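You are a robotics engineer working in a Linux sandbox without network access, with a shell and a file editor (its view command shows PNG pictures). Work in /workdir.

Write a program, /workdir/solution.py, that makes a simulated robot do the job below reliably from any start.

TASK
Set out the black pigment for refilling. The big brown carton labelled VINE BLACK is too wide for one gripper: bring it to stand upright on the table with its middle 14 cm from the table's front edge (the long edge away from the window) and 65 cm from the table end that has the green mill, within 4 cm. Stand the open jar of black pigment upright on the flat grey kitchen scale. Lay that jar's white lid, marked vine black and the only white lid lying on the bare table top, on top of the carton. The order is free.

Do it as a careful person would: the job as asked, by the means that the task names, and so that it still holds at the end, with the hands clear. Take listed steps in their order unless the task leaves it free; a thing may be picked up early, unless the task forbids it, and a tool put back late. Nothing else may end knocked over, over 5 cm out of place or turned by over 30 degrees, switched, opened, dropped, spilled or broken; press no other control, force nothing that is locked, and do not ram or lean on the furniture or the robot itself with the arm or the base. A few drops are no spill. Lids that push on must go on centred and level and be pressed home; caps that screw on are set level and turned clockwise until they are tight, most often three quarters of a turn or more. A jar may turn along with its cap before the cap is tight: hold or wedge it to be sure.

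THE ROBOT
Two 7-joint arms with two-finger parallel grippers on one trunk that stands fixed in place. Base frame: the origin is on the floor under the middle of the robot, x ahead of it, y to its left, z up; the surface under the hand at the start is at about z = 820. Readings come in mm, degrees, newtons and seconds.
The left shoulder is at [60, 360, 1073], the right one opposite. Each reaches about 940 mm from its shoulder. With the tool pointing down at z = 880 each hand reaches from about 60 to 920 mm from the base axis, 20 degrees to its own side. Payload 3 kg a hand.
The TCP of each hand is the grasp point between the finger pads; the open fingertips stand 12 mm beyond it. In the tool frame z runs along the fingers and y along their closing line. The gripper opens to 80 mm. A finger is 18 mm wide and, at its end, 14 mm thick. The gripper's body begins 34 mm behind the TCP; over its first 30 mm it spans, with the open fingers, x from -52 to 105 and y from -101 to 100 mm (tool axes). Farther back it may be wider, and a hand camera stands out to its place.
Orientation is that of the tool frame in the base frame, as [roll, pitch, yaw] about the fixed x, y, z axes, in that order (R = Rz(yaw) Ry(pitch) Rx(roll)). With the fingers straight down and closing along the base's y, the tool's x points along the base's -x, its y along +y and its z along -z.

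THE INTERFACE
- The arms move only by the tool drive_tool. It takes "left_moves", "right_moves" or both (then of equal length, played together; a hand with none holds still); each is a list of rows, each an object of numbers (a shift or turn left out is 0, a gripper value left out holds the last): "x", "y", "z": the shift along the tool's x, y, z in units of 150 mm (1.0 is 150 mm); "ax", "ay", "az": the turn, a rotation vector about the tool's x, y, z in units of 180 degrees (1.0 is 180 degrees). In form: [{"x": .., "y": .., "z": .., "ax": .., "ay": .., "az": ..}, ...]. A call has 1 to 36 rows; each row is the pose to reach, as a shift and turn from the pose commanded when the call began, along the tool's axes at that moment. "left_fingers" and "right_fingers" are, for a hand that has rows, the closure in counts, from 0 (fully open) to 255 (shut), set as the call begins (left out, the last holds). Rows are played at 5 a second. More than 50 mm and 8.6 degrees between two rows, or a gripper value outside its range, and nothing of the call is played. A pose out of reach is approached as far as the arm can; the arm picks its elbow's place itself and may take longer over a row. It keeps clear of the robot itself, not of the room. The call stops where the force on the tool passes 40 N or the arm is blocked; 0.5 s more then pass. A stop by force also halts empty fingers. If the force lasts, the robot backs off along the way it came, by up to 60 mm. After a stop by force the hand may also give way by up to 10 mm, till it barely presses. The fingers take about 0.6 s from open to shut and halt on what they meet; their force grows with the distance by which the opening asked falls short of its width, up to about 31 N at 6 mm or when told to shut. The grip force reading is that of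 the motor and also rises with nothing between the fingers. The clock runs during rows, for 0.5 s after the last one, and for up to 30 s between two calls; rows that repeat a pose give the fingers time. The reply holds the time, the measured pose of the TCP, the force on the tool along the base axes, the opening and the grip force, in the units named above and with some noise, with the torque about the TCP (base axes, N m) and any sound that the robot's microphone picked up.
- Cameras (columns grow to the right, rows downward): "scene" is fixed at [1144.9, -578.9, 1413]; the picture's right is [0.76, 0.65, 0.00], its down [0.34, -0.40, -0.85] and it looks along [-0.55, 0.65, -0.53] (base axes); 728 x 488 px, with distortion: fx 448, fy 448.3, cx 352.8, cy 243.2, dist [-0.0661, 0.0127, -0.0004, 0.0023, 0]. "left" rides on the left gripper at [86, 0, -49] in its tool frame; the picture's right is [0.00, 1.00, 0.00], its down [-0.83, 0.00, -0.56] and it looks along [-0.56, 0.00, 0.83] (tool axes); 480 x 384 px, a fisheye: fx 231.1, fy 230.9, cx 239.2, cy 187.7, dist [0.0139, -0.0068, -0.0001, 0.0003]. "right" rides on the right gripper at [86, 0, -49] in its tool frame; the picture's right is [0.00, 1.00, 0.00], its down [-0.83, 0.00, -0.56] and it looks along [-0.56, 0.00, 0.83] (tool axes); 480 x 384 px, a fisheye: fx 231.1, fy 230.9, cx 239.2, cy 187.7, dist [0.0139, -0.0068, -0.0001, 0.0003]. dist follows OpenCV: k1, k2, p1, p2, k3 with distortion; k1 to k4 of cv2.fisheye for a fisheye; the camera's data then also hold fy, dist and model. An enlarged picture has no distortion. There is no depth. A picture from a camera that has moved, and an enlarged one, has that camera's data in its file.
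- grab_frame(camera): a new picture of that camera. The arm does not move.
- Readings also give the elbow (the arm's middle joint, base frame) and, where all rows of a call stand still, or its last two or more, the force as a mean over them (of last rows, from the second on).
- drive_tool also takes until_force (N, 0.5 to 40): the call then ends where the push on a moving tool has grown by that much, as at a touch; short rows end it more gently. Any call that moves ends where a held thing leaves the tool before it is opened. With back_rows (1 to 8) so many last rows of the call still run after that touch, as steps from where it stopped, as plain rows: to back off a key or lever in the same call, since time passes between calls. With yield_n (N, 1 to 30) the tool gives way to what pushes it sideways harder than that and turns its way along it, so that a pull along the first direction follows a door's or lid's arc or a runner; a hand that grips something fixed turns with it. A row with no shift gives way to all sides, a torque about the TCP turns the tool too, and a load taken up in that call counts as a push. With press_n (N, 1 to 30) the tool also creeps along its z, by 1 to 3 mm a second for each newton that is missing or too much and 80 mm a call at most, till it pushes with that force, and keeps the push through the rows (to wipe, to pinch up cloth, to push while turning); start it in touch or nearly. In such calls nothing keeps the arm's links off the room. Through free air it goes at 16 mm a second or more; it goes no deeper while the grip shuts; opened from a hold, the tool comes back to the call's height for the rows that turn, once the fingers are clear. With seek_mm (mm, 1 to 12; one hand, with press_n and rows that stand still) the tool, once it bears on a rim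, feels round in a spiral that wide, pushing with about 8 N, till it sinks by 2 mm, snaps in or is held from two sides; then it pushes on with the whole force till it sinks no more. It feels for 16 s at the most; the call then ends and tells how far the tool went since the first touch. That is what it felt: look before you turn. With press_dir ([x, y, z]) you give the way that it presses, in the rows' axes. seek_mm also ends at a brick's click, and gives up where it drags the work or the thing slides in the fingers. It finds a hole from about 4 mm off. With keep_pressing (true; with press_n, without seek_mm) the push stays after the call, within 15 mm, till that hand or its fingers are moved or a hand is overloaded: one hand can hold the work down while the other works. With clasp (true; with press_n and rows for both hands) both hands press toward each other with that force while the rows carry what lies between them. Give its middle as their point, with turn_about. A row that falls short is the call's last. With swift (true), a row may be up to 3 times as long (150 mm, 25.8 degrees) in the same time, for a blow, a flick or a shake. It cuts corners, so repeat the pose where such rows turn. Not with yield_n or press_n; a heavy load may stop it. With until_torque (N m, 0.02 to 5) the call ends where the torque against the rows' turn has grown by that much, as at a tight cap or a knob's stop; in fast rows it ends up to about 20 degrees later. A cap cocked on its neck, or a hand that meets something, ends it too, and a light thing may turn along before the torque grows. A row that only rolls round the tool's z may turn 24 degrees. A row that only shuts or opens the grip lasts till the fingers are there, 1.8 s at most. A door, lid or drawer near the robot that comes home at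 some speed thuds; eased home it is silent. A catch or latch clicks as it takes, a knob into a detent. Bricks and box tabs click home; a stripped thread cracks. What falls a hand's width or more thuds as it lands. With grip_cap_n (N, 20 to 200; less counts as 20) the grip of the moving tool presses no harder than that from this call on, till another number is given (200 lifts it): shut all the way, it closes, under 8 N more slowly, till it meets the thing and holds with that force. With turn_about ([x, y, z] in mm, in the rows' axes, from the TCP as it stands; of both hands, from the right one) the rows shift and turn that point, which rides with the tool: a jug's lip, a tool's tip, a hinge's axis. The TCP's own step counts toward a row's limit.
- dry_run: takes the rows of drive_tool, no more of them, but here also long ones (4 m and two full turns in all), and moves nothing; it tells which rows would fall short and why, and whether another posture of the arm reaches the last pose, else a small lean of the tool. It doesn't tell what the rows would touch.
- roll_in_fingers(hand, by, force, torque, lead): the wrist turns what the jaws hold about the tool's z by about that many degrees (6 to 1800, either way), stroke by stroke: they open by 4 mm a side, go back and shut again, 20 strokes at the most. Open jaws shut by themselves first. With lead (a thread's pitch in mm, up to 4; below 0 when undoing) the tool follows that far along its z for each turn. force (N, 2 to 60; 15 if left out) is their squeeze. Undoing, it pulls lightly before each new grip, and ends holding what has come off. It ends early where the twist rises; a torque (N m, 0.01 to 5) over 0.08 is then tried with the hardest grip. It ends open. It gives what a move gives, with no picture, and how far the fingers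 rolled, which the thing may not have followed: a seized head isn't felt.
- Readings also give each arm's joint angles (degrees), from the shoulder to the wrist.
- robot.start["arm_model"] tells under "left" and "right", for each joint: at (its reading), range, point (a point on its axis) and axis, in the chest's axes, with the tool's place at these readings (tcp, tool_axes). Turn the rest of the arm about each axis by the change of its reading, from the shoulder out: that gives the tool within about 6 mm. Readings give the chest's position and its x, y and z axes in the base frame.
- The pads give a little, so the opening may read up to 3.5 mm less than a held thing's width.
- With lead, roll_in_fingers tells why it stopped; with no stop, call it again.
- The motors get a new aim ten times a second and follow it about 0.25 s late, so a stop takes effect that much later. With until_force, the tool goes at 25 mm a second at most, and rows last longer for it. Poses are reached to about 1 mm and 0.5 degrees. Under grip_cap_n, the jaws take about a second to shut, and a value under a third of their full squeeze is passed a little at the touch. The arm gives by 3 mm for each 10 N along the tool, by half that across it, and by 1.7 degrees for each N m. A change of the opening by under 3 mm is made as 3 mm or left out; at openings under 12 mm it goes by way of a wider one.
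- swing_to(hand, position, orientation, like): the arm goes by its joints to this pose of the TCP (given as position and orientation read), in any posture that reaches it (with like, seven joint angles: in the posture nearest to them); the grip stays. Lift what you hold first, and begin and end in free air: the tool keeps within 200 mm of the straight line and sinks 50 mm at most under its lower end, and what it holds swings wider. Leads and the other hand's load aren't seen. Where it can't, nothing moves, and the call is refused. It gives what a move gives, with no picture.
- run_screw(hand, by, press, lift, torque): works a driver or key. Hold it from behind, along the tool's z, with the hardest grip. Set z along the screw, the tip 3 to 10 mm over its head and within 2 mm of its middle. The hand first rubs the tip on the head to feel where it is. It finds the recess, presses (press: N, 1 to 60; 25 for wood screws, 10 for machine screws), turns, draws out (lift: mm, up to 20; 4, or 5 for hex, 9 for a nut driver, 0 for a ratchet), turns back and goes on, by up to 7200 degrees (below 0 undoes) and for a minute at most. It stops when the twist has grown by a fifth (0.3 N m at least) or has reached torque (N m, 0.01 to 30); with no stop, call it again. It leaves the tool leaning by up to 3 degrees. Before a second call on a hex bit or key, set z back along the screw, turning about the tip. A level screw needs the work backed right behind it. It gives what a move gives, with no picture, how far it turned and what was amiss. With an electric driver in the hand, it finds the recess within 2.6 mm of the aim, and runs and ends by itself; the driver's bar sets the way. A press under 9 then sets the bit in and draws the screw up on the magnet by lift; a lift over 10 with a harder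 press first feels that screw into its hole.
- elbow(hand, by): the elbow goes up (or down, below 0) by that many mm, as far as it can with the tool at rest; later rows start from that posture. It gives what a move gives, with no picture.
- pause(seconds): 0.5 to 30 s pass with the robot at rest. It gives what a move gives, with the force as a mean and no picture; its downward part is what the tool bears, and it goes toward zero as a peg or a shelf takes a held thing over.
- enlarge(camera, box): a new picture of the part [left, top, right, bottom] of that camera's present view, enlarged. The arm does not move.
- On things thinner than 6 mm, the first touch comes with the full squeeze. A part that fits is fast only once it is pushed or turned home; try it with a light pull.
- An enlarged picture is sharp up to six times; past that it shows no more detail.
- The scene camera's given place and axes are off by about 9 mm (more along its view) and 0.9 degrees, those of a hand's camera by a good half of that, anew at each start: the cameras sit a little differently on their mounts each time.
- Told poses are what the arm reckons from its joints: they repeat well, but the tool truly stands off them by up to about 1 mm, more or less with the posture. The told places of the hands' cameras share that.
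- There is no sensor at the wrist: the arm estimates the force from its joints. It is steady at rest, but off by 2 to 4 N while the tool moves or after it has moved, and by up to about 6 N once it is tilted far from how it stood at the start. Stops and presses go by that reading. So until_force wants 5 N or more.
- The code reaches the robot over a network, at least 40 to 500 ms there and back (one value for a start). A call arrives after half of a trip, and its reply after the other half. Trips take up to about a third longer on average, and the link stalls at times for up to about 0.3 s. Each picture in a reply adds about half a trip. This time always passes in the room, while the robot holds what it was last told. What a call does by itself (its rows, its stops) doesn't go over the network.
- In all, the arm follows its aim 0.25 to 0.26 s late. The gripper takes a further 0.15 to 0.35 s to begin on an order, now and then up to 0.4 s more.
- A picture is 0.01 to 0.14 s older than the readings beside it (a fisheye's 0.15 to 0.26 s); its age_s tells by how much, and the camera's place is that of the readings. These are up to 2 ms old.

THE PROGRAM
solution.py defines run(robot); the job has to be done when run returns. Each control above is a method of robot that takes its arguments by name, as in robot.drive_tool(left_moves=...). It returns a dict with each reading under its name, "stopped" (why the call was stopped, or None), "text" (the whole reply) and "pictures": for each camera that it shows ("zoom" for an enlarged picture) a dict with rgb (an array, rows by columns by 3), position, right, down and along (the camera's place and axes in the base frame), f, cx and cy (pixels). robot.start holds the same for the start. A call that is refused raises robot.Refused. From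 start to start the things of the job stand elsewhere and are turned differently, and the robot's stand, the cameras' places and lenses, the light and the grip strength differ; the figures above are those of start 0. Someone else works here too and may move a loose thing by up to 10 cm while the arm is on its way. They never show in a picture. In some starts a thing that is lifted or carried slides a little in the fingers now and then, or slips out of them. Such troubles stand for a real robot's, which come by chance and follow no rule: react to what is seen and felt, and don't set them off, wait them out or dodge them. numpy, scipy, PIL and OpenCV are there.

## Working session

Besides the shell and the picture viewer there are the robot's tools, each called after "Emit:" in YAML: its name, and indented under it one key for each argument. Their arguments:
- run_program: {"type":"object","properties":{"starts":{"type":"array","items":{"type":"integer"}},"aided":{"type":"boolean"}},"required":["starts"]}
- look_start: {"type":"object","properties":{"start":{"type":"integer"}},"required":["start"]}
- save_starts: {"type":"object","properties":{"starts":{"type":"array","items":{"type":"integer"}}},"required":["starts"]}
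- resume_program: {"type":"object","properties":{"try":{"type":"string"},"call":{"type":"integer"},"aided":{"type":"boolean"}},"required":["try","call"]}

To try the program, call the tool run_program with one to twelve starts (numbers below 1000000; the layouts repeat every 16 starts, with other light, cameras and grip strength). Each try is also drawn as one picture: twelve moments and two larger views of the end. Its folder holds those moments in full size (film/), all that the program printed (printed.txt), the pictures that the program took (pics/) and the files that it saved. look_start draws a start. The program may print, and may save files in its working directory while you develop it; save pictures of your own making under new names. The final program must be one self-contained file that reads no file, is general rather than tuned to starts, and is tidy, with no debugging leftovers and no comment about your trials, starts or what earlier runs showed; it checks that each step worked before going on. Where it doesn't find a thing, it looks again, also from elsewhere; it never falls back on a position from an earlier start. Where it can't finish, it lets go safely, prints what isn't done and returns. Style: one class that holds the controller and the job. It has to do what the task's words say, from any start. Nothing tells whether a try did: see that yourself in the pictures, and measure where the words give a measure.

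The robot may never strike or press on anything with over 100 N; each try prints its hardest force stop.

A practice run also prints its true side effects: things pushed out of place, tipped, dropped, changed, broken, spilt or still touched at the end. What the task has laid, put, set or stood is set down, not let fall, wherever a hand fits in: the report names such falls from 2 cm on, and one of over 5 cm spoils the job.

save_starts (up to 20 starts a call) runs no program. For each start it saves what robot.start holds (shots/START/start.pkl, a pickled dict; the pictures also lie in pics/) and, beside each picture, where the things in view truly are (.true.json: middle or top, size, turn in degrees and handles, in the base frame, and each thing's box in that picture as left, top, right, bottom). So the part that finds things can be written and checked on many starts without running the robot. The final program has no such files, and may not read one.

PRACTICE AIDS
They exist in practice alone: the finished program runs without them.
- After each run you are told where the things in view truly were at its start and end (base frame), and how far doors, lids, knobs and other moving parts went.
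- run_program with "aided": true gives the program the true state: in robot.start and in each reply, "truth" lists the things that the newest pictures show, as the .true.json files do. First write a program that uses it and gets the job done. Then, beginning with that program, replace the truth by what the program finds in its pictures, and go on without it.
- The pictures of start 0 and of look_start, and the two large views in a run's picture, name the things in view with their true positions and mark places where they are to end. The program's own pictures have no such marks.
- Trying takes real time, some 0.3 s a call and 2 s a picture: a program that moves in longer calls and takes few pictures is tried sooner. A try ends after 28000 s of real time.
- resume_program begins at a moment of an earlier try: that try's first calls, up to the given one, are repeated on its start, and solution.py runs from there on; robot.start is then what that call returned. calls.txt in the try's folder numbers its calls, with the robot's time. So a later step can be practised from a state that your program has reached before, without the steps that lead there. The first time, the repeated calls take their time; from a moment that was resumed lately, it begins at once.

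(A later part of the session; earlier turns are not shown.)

Emit:
run_program:
  starts: [1600,2001,3202,4803,6404,8005,9606,11207,12808,14409,16010,17611]

```text
start 1600: the program ran to its end; ended at 492 s after 221 calls; force stops 0; side effects: jar vine black tipped; spilled 4 ml or g; something was spilt; picture: runs/019_start1600/film.png
truly, at the start (base frame, mm): stock carton middle [607.0, -27.0, 915.0], turned -132.0 degrees; table front top [555.0, 250.0, 820.0], turned -90.0 degrees; pigment jar middle [767.0, 429.0, 843.0], turned 137.0 degrees; kitchen scale pan top [833.0, -171.0, 838.0], turned -93.0 degrees; jar lid middle [800.0, 10.0, 825.0], turned -90.0 degrees; kitchen scale tare button middle [726.0, -221.0, 839.0], slid to -0.0 (shut 0.0, open 2.0); kitchen scale middle [815.0, -170.0, 829.0], turned -93.0 degrees; teaspoon middle [810.0, -315.0, 827.0], turned 2.0 degrees; mortar middle [800.0, -450.0, 865.0], turned -90.0 degrees; pigment jar middle [760.0, 213.0, 843.0], turned 85.0 degrees; pigment jar middle [794.0, 260.0, 843.0], turned -70.0 degrees
truly, at the end (base frame, mm): stock carton middle [564.0, -99.0, 915.0], turned -129.0 degrees; table front top [555.0, 250.0, 820.0], turned -90.0 degrees; pigment jar middle [821.0, -148.0, 864.0], turned 16.0 degrees; kitchen scale pan top [833.0, -171.0, 838.0], turned -93.0 degrees; jar lid middle [564.0, -99.0, 1015.0], turned -107.0 degrees; pigment jar middle [798.0, 171.0, 843.0], turned 170.0 degrees; pigment jar middle [760.0, 213.0, 843.0], turned 85.0 degrees; pigment jar middle [838.0, 132.0, 843.0], turned -50.0 degrees; pigment jar middle [830.0, 217.0, 843.0], turned -110.0 degrees; pigment jar middle [871.0, 178.0, 843.0], turned -70.0 degrees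; pigment jar middle [794.0, 260.0, 843.0], turned -70.0 degrees; pigment jar middle [902.0, 131.0, 843.0], turned 10.0 degrees; pigment jar middle [885.0, 233.0, 843.0], turned -150.0 degrees; pigment jar middle [847.0, 278.0, 843.0], turned -80.0 degrees; pigment jar middle [928.0, 181.0, 843.0], turned 150.0 degrees; pigment jar middle [802.0, 321.0, 843.0], turned -170.0 degrees
truly, parts that move: kitchen scale tare button slides from 0 (shut) to 2 (open) mm: -0 at the start, -0 to -0 on the way, -0 at the end; mill crank turns from 0 (shut) to 360 (open) degrees: 0 at the start, 0 to 0 on the way, 0 at the end
Setback with the carton at its place: the carton is not where it was
Setback with the jar on the scale: stopped in row 8 (right hand): the held thing left the tool; the commanded pose is now the measured one
Setback with the jar on the scale: it has slipped in the fingers
Not done: the jar on the scale

start 2001: the program ran to its end; ended at 334 s after 164 calls; force stops 0; side effects: none; picture: runs/019_start2001/film.png
truly, at the start (base frame, mm): stock carton middle [546.0, 235.0, 915.0], turned 29.0 degrees; table front top [505.0, 200.0, 820.0], turned -90.0 degrees; pigment jar middle [701.0, 248.0, 843.0], turned -35.0 degrees; kitchen scale pan top [783.0, -221.0, 838.0], turned -93.0 degrees; jar lid middle [750.0, -40.0, 825.0], turned -90.0 degrees; pigment jar middle [710.0, 163.0, 843.0], turned 85.0 degrees; pigment jar middle [744.0, 210.0, 843.0], turned -70.0 degrees; pigment jar middle [752.0, 271.0, 843.0], turned -170.0 degrees; kitchen scale tare button middle [676.0, -271.0, 839.0], slid to -0.0 (shut 0.0, open 2.0); pigment jar middle [748.0, 121.0, 843.0], turned 170.0 degrees; pigment jar middle [780.0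, 167.0, 843.0], turned -110.0 degrees
truly, at the end (base frame, mm): stock carton middle [514.0, -159.0, 915.0], turned 36.0 degrees; table front top [505.0, 200.0, 820.0], turned -90.0 degrees; pigment jar middle [787.0, -224.0, 861.0], turned -71.0 degrees; kitchen scale pan top [783.0, -221.0, 838.0], turned -93.0 degrees; jar lid middle [512.0, -160.0, 1015.0], turned -92.0 degrees; pigment jar middle [710.0, 163.0, 843.0], turned 85.0 degrees; pigment jar middle [748.0, 121.0, 843.0], turned 170.0 degrees; pigment jar middle [744.0, 210.0, 843.0], turned -70.0 degrees; pigment jar middle [780.0, 167.0, 843.0], turned -110.0 degrees; pigment jar middle [788.0, 82.0, 843.0], turned -50.0 degrees; pigment jar middle [821.0, 128.0, 843.0], turned -70.0 degrees; pigment jar middle [752.0, 271.0, 843.0], turned -170.0 degrees; pigment jar middle [797.0, 228.0, 843.0], turned -80.0 degrees; pigment jar middle [835.0, 183.0, 843.0], turned -150.0 degrees; pigment jar middle [852.0, 81.0, 843.0], turned 10.0 degrees; pigment jar middle [808.0, 286.0, 843.0], turned 170.0 degrees
truly, parts that move: kitchen scale tare button slides from 0 (shut) to 2 (open) mm: -0 at the start, -0 to -0 on the way, -0 at the end; mill crank turns from 0 (shut) to 360 (open) degrees: 0 at the start, 0 to 0 on the way, 0 at the end
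Done.

start 3202: the program ran to its end; ended at 326 s after 161 calls; force stops 0; side effects: none; picture: runs/019_start3202/film.png
truly, at the start (base frame, mm): stock carton middle [555.0, 122.0, 915.0], turned -125.0 degrees; table front top [505.0, 250.0, 820.0], turned -90.0 degrees; pigment jar middle [729.0, 465.0, 843.0], turned 18.0 degrees; kitchen scale pan top [783.0, -171.0, 838.0], turned -93.0 degrees; jar lid middle [750.0, 10.0, 825.0], turned -90.0 degrees; pigment jar middle [752.0, 321.0, 843.0], turned -170.0 degrees; pigment jar middle [744.0, 260.0, 843.0], turned -70.0 degrees; pigment jar middle [710.0, 213.0, 843.0], turned 85.0 degrees; pigment jar middle [808.0, 336.0, 843.0], turned 170.0 degrees; pigment jar middle [797.0, 278.0, 843.0], turned -80.0 degrees; pigment jar middle [780.0, 217.0, 843.0], turned -110.0 degrees; pigment jar middle [748.0, 171.0, 843.0], turned 170.0 degrees; kitchen scale tare button middle [676.0, -221.0, 839.0], slid to -0.0 (shut 0.0, open 2.0); pigment jar middle [853.0, 287.0, 843.0], turned -50.0 degrees; pigment jar middle [873.0, 341.0, 843.0], turned 10.0 degrees
truly, at the end (base frame, mm): stock carton middle [512.0, -99.0, 915.0], turned -123.0 degrees; table front top [505.0, 250.0, 820.0], turned -90.0 degrees; pigment jar middle [785.0, -170.0, 861.0], turned -31.0 degrees; kitchen scale pan top [783.0, -171.0, 838.0], turned -93.0 degrees; jar lid middle [511.0, -98.0, 1015.0], turned -109.0 degrees; pigment jar middle [748.0, 171.0, 843.0], turned 170.0 degrees; pigment jar middle [710.0, 213.0, 843.0], turned 85.0 degrees; pigment jar middle [788.0, 132.0, 843.0], turned -50.0 degrees; pigment jar middle [780.0, 217.0, 843.0], turned -110.0 degrees; pigment jar middle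 [744.0, 260.0, 843.0], turned -70.0 degrees; pigment jar middle [821.0, 178.0, 843.0], turned -70.0 degrees; pigment jar middle [852.0, 131.0, 843.0], turned 10.0 degrees; pigment jar middle [797.0, 278.0, 843.0], turned -80.0 degrees; pigment jar middle [835.0, 233.0, 843.0], turned -150.0 degrees; pigment jar middle [752.0, 321.0, 843.0], turned -170.0 degrees; pigment jar middle [878.0, 181.0, 843.0], turned 150.0 degrees
truly, parts that move: kitchen scale tare button slides from 0 (shut) to 2 (open) mm: -0 at the start, -0 to -0 on the way, -0 at the end; mill crank turns from 0 (shut) to 360 (open) degrees: 0 at the start, 0 to 0 on the way, 0 at the end
Done.

start 4803: the program ran to its end; ended at 380 s after 160 calls; force stops 0; side effects: none; picture: runs/019_start4803/film.png
truly, at the start (base frame, mm): stock carton middle [580.0, 195.0, 915.0], turned 170.0 degrees; table front top [555.0, 250.0, 820.0], turned -90.0 degrees; pigment jar middle [741.0, 458.0, 843.0], turned -163.0 degrees; kitchen scale pan top [833.0, -171.0, 838.0], turned -93.0 degrees; jar lid middle [800.0, 10.0, 825.0], turned -90.0 degrees
truly, at the end (base frame, mm): stock carton middle [565.0, -97.0, 915.0], turned 173.0 degrees; table front top [555.0, 250.0, 820.0], turned -90.0 degrees; pigment jar middle [834.0, -173.0, 861.0], turned 135.0 degrees; kitchen scale pan top [833.0, -171.0, 838.0], turned -93.0 degrees; jar lid middle [565.0, -99.0, 1015.0], turned -108.0 degrees; pigment jar middle [760.0, 213.0, 843.0], turned 85.0 degrees; pigment jar middle [798.0, 171.0, 843.0], turned 170.0 degrees; pigment jar middle [838.0, 132.0, 843.0], turned -50.0 degrees; pigment jar middle [794.0, 260.0, 843.0], turned -70.0 degrees; pigment jar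 middle [830.0, 217.0, 843.0], turned -110.0 degrees; pigment jar middle [871.0, 178.0, 843.0], turned -70.0 degrees; pigment jar middle [802.0, 321.0, 843.0], turned -170.0 degrees; pigment jar middle [847.0, 278.0, 843.0], turned -80.0 degrees; pigment jar middle [902.0, 131.0, 843.0], turned 10.0 degrees; pigment jar middle [885.0, 233.0, 843.0], turned -150.0 degrees; pigment jar middle [928.0, 181.0, 843.0], turned 150.0 degrees
truly, parts that move: mill crank turns from 0 (shut) to 360 (open) degrees: 0 at the start, 0 to 0 on the way, 0 at the end; kitchen scale tare button slides from 0 (shut) to 2 (open) mm: -0 at the start, -0 to -0 on the way, -0 at the end
Done.

start 6404: the program ran to its end; ended at 464 s after 221 calls; force stops 0; side effects: none; picture: runs/019_start6404/film.png
truly, at the start (base frame, mm): stock carton middle [520.0, 218.0, 915.0], turned -90.0 degrees; pigment jar middle [877.0, 426.0, 843.0], turned 104.0 degrees; kitchen scale pan top [783.0, -171.0, 838.0], turned -93.0 degrees; jar lid middle [750.0, 10.0, 825.0], turned -90.0 degrees
truly, at the end (base frame, mm): stock carton middle [513.0, -99.0, 915.0], turned -89.0 degrees; table front top [505.0, 250.0, 820.0], turned -90.0 degrees; pigment jar middle [787.0, -171.0, 861.0], turned 63.0 degrees; kitchen scale pan top [783.0, -171.0, 838.0], turned -93.0 degrees; jar lid middle [514.0, -98.0, 1015.0], turned -88.0 degrees; pigment jar middle [710.0, 213.0, 843.0], turned 85.0 degrees; pigment jar middle [748.0, 171.0, 843.0], turned 170.0 degrees; pigment jar middle [788.0, 132.0, 843.0], turned -50.0 degrees; pigment jar middle [780.0, 217.0, 843.0], turned -110.0 degrees; pigment jar middle [744.0, 260.0, 843.0], turned -70.0 degrees; pigment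 jar middle [821.0, 178.0, 843.0], turned -70.0 degrees; pigment jar middle [852.0, 132.0, 843.0], turned 10.0 degrees; pigment jar middle [797.0, 278.0, 843.0], turned -80.0 degrees; pigment jar middle [835.0, 233.0, 843.0], turned -150.0 degrees; pigment jar middle [752.0, 321.0, 843.0], turned -170.0 degrees; pigment jar middle [878.0, 181.0, 843.0], turned 150.0 degrees
truly, parts that move: kitchen scale tare button slides from 0 (shut) to 2 (open) mm: -0 at the start, -0 to -0 on the way, -0 at the end; mill crank turns from 0 (shut) to 360 (open) degrees: 0 at the start, 0 to 0 on the way, 0 at the end
Setback with the lid on the carton: stopped in row 4 (left hand): the held thing left the tool; the commanded pose is now the measured one
Setback with the jar on the scale: it has slipped in the fingers
Done.

start 8005: the program ran to its end; ended at 338 s after 162 calls; force stops 0; side effects: none; picture: runs/019_start8005/film.png
truly, at the start (base frame, mm): stock carton middle [553.0, 85.0, 915.0], turned -12.0 degrees; table front top [455.0, 250.0, 820.0], turned -90.0 degrees; pigment jar middle [733.0, 421.0, 843.0], turned -128.0 degrees; kitchen scale pan top [733.0, -171.0, 838.0], turned -93.0 degrees; jar lid middle [700.0, 10.0, 825.0], turned -90.0 degrees; kitchen scale tare button middle [626.0, -221.0, 839.0], slid to -0.0 (shut 0.0, open 2.0); kitchen scale middle [715.0, -170.0, 829.0], turned -93.0 degrees; pigment jar middle [660.0, 213.0, 843.0], turned 85.0 degrees; pigment jar middle [694.0, 260.0, 843.0], turned -70.0 degrees; pigment jar middle [702.0, 321.0, 843.0], turned -170.0 degrees; pigment jar middle [698.0, 171.0, 843.0], turned 170.0 degrees; pigment jar middle [730.0, 217.0, 843.0], turned -110.0 degrees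; teaspoon middle [710.0, -315.0, 827.0], turned 2.0 degrees; pigment jar middle [747.0, 278.0, 843.0], turned -80.0 degrees
truly, at the end (base frame, mm): stock carton middle [467.0, -108.0, 915.0], turned -12.0 degrees; table front top [455.0, 250.0, 820.0], turned -90.0 degrees; pigment jar middle [736.0, -171.0, 861.0], turned -174.0 degrees; kitchen scale pan top [733.0, -171.0, 838.0], turned -93.0 degrees; jar lid middle [470.0, -109.0, 1015.0], turned -88.0 degrees; pigment jar middle [698.0, 171.0, 843.0], turned 170.0 degrees; pigment jar middle [738.0, 132.0, 843.0], turned -50.0 degrees; pigment jar middle [660.0, 213.0, 843.0], turned 85.0 degrees; pigment jar middle [730.0, 217.0, 843.0], turned -110.0 degrees; pigment jar middle [771.0, 178.0, 843.0], turned -70.0 degrees; pigment jar middle [694.0, 260.0, 843.0], turned -70.0 degrees; pigment jar middle [802.0, 131.0, 843.0], turned 10.0 degrees; pigment jar middle [785.0, 233.0, 843.0], turned -150.0 degrees; pigment jar middle [747.0, 278.0, 843.0], turned -80.0 degrees; pigment jar middle [828.0, 181.0, 843.0], turned 150.0 degrees; pigment jar middle [702.0, 321.0, 843.0], turned -170.0 degrees
truly, parts that move: kitchen scale tare button slides from 0 (shut) to 2 (open) mm: -0 at the start, -0 to -0 on the way, -0 at the end; mill crank turns from 0 (shut) to 360 (open) degrees: 0 at the start, 0 to 0 on the way, 0 at the end
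Done.

start 9606: the program ran to its end; ended at 329 s after 163 calls; force stops 0; side effects: none; picture: runs/019_start9606/film.png
truly, at the start (base frame, mm): stock carton middle [569.0, 288.0, 915.0], turned -130.0 degrees; table front top [505.0, 250.0, 820.0], turned -90.0 degrees; pigment jar middle [799.0, 452.0, 843.0], turned 161.0 degrees; kitchen scale pan top [783.0, -171.0, 838.0], turned -93.0 degrees; jar lid middle [750.0, 10.0, 825.0], turned -90.0 degrees; kitchen scale tare button middle [676.0, -221.0, 839.0], slid to -0.0 (shut 0.0, open 2.0); kitchen scale middle [765.0, -170.0, 829.0], turned -93.0 degrees; teaspoon middle [760.0, -315.0, 827.0], turned 2.0 degrees; mortar middle [750.0, -450.0, 865.0], turned -90.0 degrees
truly, at the end (base frame, mm): stock carton middle [514.0, -105.0, 915.0], turned -125.0 degrees; table front top [505.0, 250.0, 820.0], turned -90.0 degrees; pigment jar middle [785.0, -170.0, 861.0], turned 118.0 degrees; kitchen scale pan top [783.0, -171.0, 838.0], turned -93.0 degrees; jar lid middle [516.0, -107.0, 1015.0], turned -111.0 degrees; pigment jar middle [748.0, 171.0, 843.0], turned 170.0 degrees; pigment jar middle [710.0, 213.0, 843.0], turned 85.0 degrees; pigment jar middle [788.0, 132.0, 843.0], turned -50.0 degrees; pigment jar middle [780.0, 217.0, 843.0], turned -110.0 degrees; pigment jar middle [744.0, 260.0, 843.0], turned -70.0 degrees; pigment jar middle [821.0, 178.0, 843.0], turned -70.0 degrees; pigment jar middle [852.0, 131.0, 843.0], turned 10.0 degrees; pigment jar middle [797.0, 278.0, 843.0], turned -80.0 degrees; pigment jar middle [835.0, 233.0, 843.0], turned -150.0 degrees; pigment jar middle [752.0, 321.0, 843.0], turned -170.0 degrees; pigment jar middle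 [878.0, 181.0, 843.0], turned 150.0 degrees
truly, parts that move: kitchen scale tare button slides from 0 (shut) to 2 (open) mm: -0 at the start, -0 to -0 on the way, -0 at the end; mill crank turns from 0 (shut) to 360 (open) degrees: 0 at the start, 0 to 0 on the way, 0 at the end; paper drawer slides from 0 (shut) to 360 (open) mm: 0 at the start, 0 to 0 on the way, 0 at the end
Done.

start 11207: the program ran to its end; ended at 370 s after 160 calls; force stops 0; side effects: none; picture: runs/019_start11207/film.png
truly, at the start (base frame, mm): stock carton middle [558.0, 70.0, 915.0], turned -56.0 degrees; table front top [505.0, 250.0, 820.0], turned -90.0 degrees; pigment jar middle [677.0, 470.0, 843.0], turned -179.0 degrees; kitchen scale pan top [783.0, -171.0, 838.0], turned -93.0 degrees; jar lid middle [750.0, 10.0, 825.0], turned -90.0 degrees; pigment jar middle [710.0, 213.0, 843.0], turned 85.0 degrees; kitchen scale tare button middle [676.0, -221.0, 839.0], slid to -0.0 (shut 0.0, open 2.0); pigment jar middle [744.0, 260.0, 843.0], turned -70.0 degrees; pigment jar middle [752.0, 321.0, 843.0], turned -170.0 degrees; pigment jar middle [748.0, 171.0, 843.0], turned 170.0 degrees
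truly, at the end (base frame, mm): stock carton middle [520.0, -99.0, 915.0], turned -51.0 degrees; table front top [505.0, 250.0, 820.0], turned -90.0 degrees; pigment jar middle [786.0, -171.0, 861.0], turned 131.0 degrees; kitchen scale pan top [783.0, -171.0, 838.0], turned -93.0 degrees; jar lid middle [519.0, -99.0, 1015.0], turned -108.0 degrees; pigment jar middle [748.0, 171.0, 843.0], turned 170.0 degrees; pigment jar middle [710.0, 213.0, 843.0], turned 85.0 degrees; pigment jar middle [788.0, 132.0, 843.0], turned -50.0 degrees; pigment jar middle [780.0, 217.0, 843.0], turned -110.0 degrees; pigment jar middle [744.0, 260.0, 843.0], turned -70.0 degrees; pigment jar middle [821.0, 178.0, 843.0], turned -70.0 degrees; pigment jar middle [852.0, 131.0, 843.0], turned 10.0 degrees; pigment jar middle [797.0, 278.0, 843.0], turned -80.0 degrees; pigment jar middle [835.0, 233.0, 843.0], turned -150.0 degrees; pigment jar middle [752.0, 321.0, 843.0], turned -170.0 degrees; pigment jar middle [878.0, 181.0, 843.0], turned 150.0 degrees
truly, parts that move: kitchen scale tare button slides from 0 (shut) to 2 (open) mm: -0 at the start, -0 to -0 on the way, -0 at the end; mill crank turns from 0 (shut) to 360 (open) degrees: 0 at the start, 0 to 0 on the way, 0 at the end
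Done.

start 12808: the program ran to its end; ended at 365 s after 160 calls; force stops 0; side effects: none; picture: runs/019_start12808/film.png
truly, at the start (base frame, mm): stock carton middle [490.0, 82.0, 915.0], turned 12.0 degrees; table front top [455.0, 250.0, 820.0], turned -90.0 degrees; pigment jar middle [688.0, 426.0, 843.0], turned 7.0 degrees; kitchen scale pan top [733.0, -171.0, 838.0], turned -93.0 degrees; jar lid middle [700.0, 10.0, 825.0], turned -90.0 degrees; kitchen scale tare button middle [626.0, -221.0, 839.0], slid to -0.0 (shut 0.0, open 2.0); kitchen scale middle [715.0, -170.0, 829.0], turned -93.0 degrees; pigment jar middle [660.0, 213.0, 843.0], turned 85.0 degrees; pigment jar middle [694.0, 260.0, 843.0], turned -70.0 degrees; pigment jar middle [702.0, 321.0, 843.0], turned -170.0 degrees; teaspoon middle [710.0, -315.0, 827.0], turned 2.0 degrees; pigment jar middle [698.0, 171.0, 843.0], turned 170.0 degrees; pigment jar middle [730.0, 217.0, 843.0], turned -110.0 degrees; pigment jar middle [747.0, 278.0, 843.0], turned -80.0 degrees; mortar middle [700.0, -450.0, 865.0], turned -90.0 degrees; pigment jar middle [758.0, 336.0, 843.0], turned 170.0 degrees
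truly, at the end (base frame, mm): stock carton middle [467.0, -96.0, 915.0], turned 14.0 degrees; table front top [455.0, 250.0, 820.0], turned -90.0 degrees; pigment jar middle [737.0, -170.0, 861.0], turned -40.0 degrees; kitchen scale pan top [733.0, -171.0, 838.0], turned -93.0 degrees; jar lid middle [467.0, -96.0, 1015.0], turned -87.0 degrees; pigment jar middle [698.0, 171.0, 843.0], turned 170.0 degrees; pigment jar middle [738.0, 132.0, 843.0], turned -50.0 degrees; pigment jar middle [660.0, 213.0, 843.0], turned 85.0 degrees; pigment jar middle [730.0, 217.0, 843.0], turned -110.0 degrees; pigment jar middle [771.0, 178.0, 843.0], turned -70.0 degrees; pigment jar middle [694.0, 260.0, 843.0], turned -70.0 degrees; pigment jar middle [802.0, 131.0, 843.0], turned 10.0 degrees; pigment jar middle [785.0, 233.0, 843.0], turned -150.0 degrees; pigment jar middle [747.0, 278.0, 843.0], turned -80.0 degrees; pigment jar middle [828.0, 181.0, 843.0], turned 150.0 degrees; pigment jar middle [702.0, 321.0, 843.0], turned -170.0 degrees
truly, parts that move: kitchen scale tare button slides from 0 (shut) to 2 (open) mm: -0 at the start, -0 to -0 on the way, -0 at the end; mill crank turns from 0 (shut) to 360 (open) degrees: 0 at the start, 0 to 0 on the way, 0 at the end
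Done.

start 14409: the program ran to its end; ended at 381 s after 160 calls; force stops 0; side effects: none; picture: runs/019_start14409/film.png
truly, at the start (base frame, mm): stock carton middle [606.0, 67.0, 915.0], turned 177.0 degrees; table front top [555.0, 250.0, 820.0], turned -90.0 degrees; pigment jar middle [784.0, 467.0, 843.0], turned -42.0 degrees; kitchen scale pan top [833.0, -171.0, 838.0], turned -93.0 degrees; jar lid middle [800.0, 10.0, 825.0], turned -90.0 degrees; pigment jar middle [760.0, 213.0, 843.0], turned 85.0 degrees; pigment jar middle [794.0, 260.0, 843.0], turned -70.0 degrees; pigment jar middle [798.0, 171.0, 843.0], turned 170.0 degrees; pigment jar middle [802.0, 321.0, 843.0], turned -170.0 degrees; kitchen scale tare button middle [726.0, -220.0, 839.0], slid to -0.0 (shut 0.0, open 2.0); pigment jar middle [830.0, 217.0, 843.0], turned -110.0 degrees; pigment jar middle [847.0, 278.0, 843.0], turned -80.0 degrees; pigment jar middle [838.0, 132.0, 843.0], turned -50.0 degrees; pigment jar middle [858.0, 336.0, 843.0], turned 170.0 degrees; pigment jar middle [871.0, 178.0, 843.0], turned -70.0 degrees; pigment jar middle [885.0, 233.0, 843.0], turned -150.0 degrees
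truly, at the end (base frame, mm): stock carton middle [566.0, -108.0, 915.0], turned 176.0 degrees; table front top [555.0, 250.0, 820.0], turned -90.0 degrees; pigment jar middle [834.0, -172.0, 861.0], turned -99.0 degrees; kitchen scale pan top [833.0, -171.0, 838.0], turned -93.0 degrees; jar lid middle [564.0, -107.0, 1015.0], turned -108.0 degrees; pigment jar middle [760.0, 213.0, 843.0], turned 85.0 degrees; pigment jar middle [798.0, 171.0, 843.0], turned 170.0 degrees; pigment jar middle [838.0, 132.0, 843.0], turned -50.0 degrees; pigment jar middle [794.0, 260.0, 843.0], turned -70.0 degrees; pigment jar middle [830.0, 217.0, 843.0], turned -110.0 degrees; pigment jar middle [871.0, 178.0, 843.0], turned -70.0 degrees; pigment jar middle [802.0, 321.0, 843.0], turned -170.0 degrees; pigment jar middle [847.0, 278.0, 843.0], turned -80.0 degrees; pigment jar middle [902.0, 132.0, 843.0], turned 10.0 degrees; pigment jar middle [885.0, 233.0, 843.0], turned -150.0 degrees; pigment jar middle [928.0, 181.0, 843.0], turned 150.0 degrees
truly, parts that move: kitchen scale tare button slides from 0 (shut) to 2 (open) mm: -0 at the start, -0 to -0 on the way, -0 at the end
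Done.

start 16010: the program ran to its end; ended at 335 s after 161 calls; force stops 0; side effects: none; picture: runs/019_start16010/film.png
truly, at the start (base frame, mm): stock carton middle [585.0, 92.0, 915.0], turned -63.0 degrees; table front top [505.0, 250.0, 820.0], turned -90.0 degrees; pigment jar middle [704.0, 429.0, 843.0], turned 25.0 degrees; kitchen scale pan top [783.0, -171.0, 838.0], turned -93.0 degrees; jar lid middle [750.0, 10.0, 825.0], turned -90.0 degrees; kitchen scale tare button middle [676.0, -221.0, 839.0], slid to -0.0 (shut 0.0, open 2.0); pigment jar middle [710.0, 213.0, 843.0], turned 85.0 degrees; pigment jar middle [744.0, 260.0, 843.0], turned -70.0 degrees; kitchen scale middle [765.0, -170.0, 829.0], turned -93.0 degrees; pigment jar middle [748.0, 171.0, 843.0], turned 170.0 degrees; pigment jar middle [752.0, 321.0, 843.0], turned -170.0 degrees; pigment jar middle [780.0, 217.0, 843.0], turned -110.0 degrees; pigment jar middle [797.0, 278.0, 843.0], turned -80.0 degrees; pigment jar middle [788.0, 132.0, 843.0], turned -50.0 degrees; pigment jar middle [808.0, 336.0, 843.0], turned 170.0 degrees; pigment jar middle [821.0, 178.0, 843.0], turned -70.0 degrees
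truly, at the end (base frame, mm): stock carton middle [517.0, -99.0, 915.0], turned -58.0 degrees; table front top [505.0, 250.0, 820.0], turned -90.0 degrees; pigment jar middle [787.0, -171.0, 861.0], turned -21.0 degrees; kitchen scale pan top [783.0, -171.0, 838.0], turned -93.0 degrees; jar lid middle [513.0, -98.0, 1015.0], turned -108.0 degrees; pigment jar middle [710.0, 213.0, 843.0], turned 85.0 degrees; pigment jar middle [748.0, 171.0, 843.0], turned 170.0 degrees; pigment jar middle [788.0, 132.0, 843.0], turned -50.0 degrees; pigment jar middle [780.0, 217.0, 843.0], turned -110.0 degrees; pigment jar middle [744.0, 260.0, 843.0], turned -70.0 degrees; pigment jar middle [821.0, 178.0, 843.0], turned -70.0 degrees; pigment jar middle [852.0, 131.0, 843.0], turned 10.0 degrees; pigment jar middle [797.0, 278.0, 843.0], turned -80.0 degrees; pigment jar middle [835.0, 233.0, 843.0], turned -150.0 degrees; pigment jar middle [752.0, 321.0, 843.0], turned -170.0 degrees; pigment jar middle [878.0, 181.0, 843.0], turned 150.0 degrees
truly, parts that move: kitchen scale tare button slides from 0 (shut) to 2 (open) mm: -0 at the start, -0 to -0 on the way, -0 at the end; mill crank turns from 0 (shut) to 360 (open) degrees: 0 at the start, 0 to 0 on the way, 0 at the end
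Done.

start 17611: the program ran to its end; ended at 341 s after 159 calls; force stops 0; side effects: none; picture: runs/019_start17611/film.png
truly, at the start (base frame, mm): stock carton middle [589.0, 308.0, 915.0], turned 102.0 degrees; table front top [555.0, 300.0, 820.0], turned -90.0 degrees; pigment jar middle [770.0, 464.0, 843.0], turned -16.0 degrees; kitchen scale pan top [833.0, -121.0, 838.0], turned -93.0 degrees; jar lid middle [800.0, 60.0, 825.0], turned -90.0 degrees; kitchen scale tare button middle [726.0, -171.0, 839.0], slid to -0.0 (shut 0.0, open 2.0); pigment jar middle [760.0, 263.0, 843.0], turned 85.0 degrees; pigment jar middle [794.0, 310.0, 843.0], turned -70.0 degrees; pigment jar middle [802.0, 371.0, 843.0], turned -170.0 degrees
truly, at the end (base frame, mm): stock carton middle [573.0, -42.0, 915.0], turned 107.0 degrees; table front top [555.0, 300.0, 820.0], turned -90.0 degrees; pigment jar middle [834.0, -122.0, 861.0], turned -71.0 degrees; kitchen scale pan top [833.0, -121.0, 838.0], turned -93.0 degrees; jar lid middle [573.0, -43.0, 1015.0], turned -106.0 degrees; pigment jar middle [798.0, 221.0, 843.0], turned 170.0 degrees; pigment jar middle [760.0, 263.0, 843.0], turned 85.0 degrees; pigment jar middle [838.0, 182.0, 843.0], turned -50.0 degrees; pigment jar middle [830.0, 267.0, 843.0], turned -110.0 degrees; pigment jar middle [794.0, 310.0, 843.0], turned -70.0 degrees; pigment jar middle [871.0, 228.0, 843.0], turned -70.0 degrees; pigment jar middle [902.0, 181.0, 843.0], turned 10.0 degrees; pigment jar middle [885.0, 283.0, 843.0], turned -150.0 degrees; pigment jar middle [847.0, 328.0, 843.0], turned -80.0 degrees; pigment jar middle [802.0, 371.0, 843.0], turned -170.0 degrees; pigment jar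 middle [928.0, 231.0, 843.0], turned 150.0 degrees
truly, parts that move: kitchen scale tare button slides from 0 (shut) to 2 (open) mm: -0 at the start, -0 to -0 on the way, -0 at the end; mill crank turns from 0 (shut) to 360 (open) degrees: 0 at the start, 0 to 0 on the way, 0 at the end
Done.
```

```bash
cd /workdir; md5sum solution.py; wc -l solution.py; ls; ls runs/019_start1600 runs/019_start1600/film runs/019_start1600/pics; cat runs/019_start1600/printed.txt
```

```text
dfe62de3e017035772a37e02ee2e0889  solution.py
1339 solution.py
build.sh
dev
pics
runs
shots
solution.py
start0
tmp
runs/019_start1600:
calls.txt
film
film.png
pics
printed.txt
solution.py

runs/019_start1600/film:
00_0s.png
01_30s.png
02_67s.png
03_93s.png
04_123s.png
05_154s.png
06_188s.png
07_234s.png
08_280s.png
09_350s.png
10_412s.png
11_492s.png

runs/019_start1600/pics:
000_left.json
000_left.png
000_right.json
000_right.png
000_scene.json
000_scene.png
005_left.json
005_left.png
006_right.json
006_right.png
011_left.json
011_left.png
012_right.json
012_right.png
017_left.json
017_left.png
018_right.json
018_right.png
023_left.json
023_left.png
024_right.json
024_right.png
029_left.json
029_left.png
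030_right.json
030_right.png
036_left.json
036_left.png
037_right.json
037_right.png
042_left.json
042_left.png
043_right.json
043_right.png
053_left.json
053_left.png
054_right.json
054_right.png
059_left.json
059_left.png
060_right.json
060_right.png
066_left.json
066_left.png
067_right.json
067_right.png
071_left.json
071_left.png
072_right.json
072_right.png
098_left.json
098_left.png
099_right.json
099_right.png
103_left.json
103_left.png
104_right.json
104_right.png
112_left.json
112_left.png
115_left.json
115_left.png
125_left.json
125_left.png
126_right.json
126_right.png
136_left.json
136_left.png
137_right.json
137_right.png
142_left.json
142_left.png
143_right.json
143_right.png
150_left.json
150_left.png
153_left.json
153_left.png
171_left.json
171_left.png
172_right.json
172_right.png
177_left.json
177_left.png
178_right.json
178_right.png
185_right.json
185_right.png
188_right.json
188_right.png
202_left.json
202_left.png
204_right.json
204_right.png
208_left.json
208_left.png
209_right.json
209_right.png
216_right.json
216_right.png
219_right.json
219_right.png
235_left.json
235_left.png
236_right.json
236_right.png
241_left.json
241_left.png
242_right.json
242_right.png
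246_left.json
246_left.png
247_right.json
247_right.png
252_left.json
252_left.png
253_right.json
253_right.png
258_left.json
258_left.png
259_right.json
259_right.png
Setback with the carton at its place: the carton is not where it was
Setback with the jar on the scale: stopped in row 8 (right hand): the held thing left the tool; the commanded pose is now the measured one
Setback with the jar on the scale: it has slipped in the fingers
Not done: the jar on the scale
```

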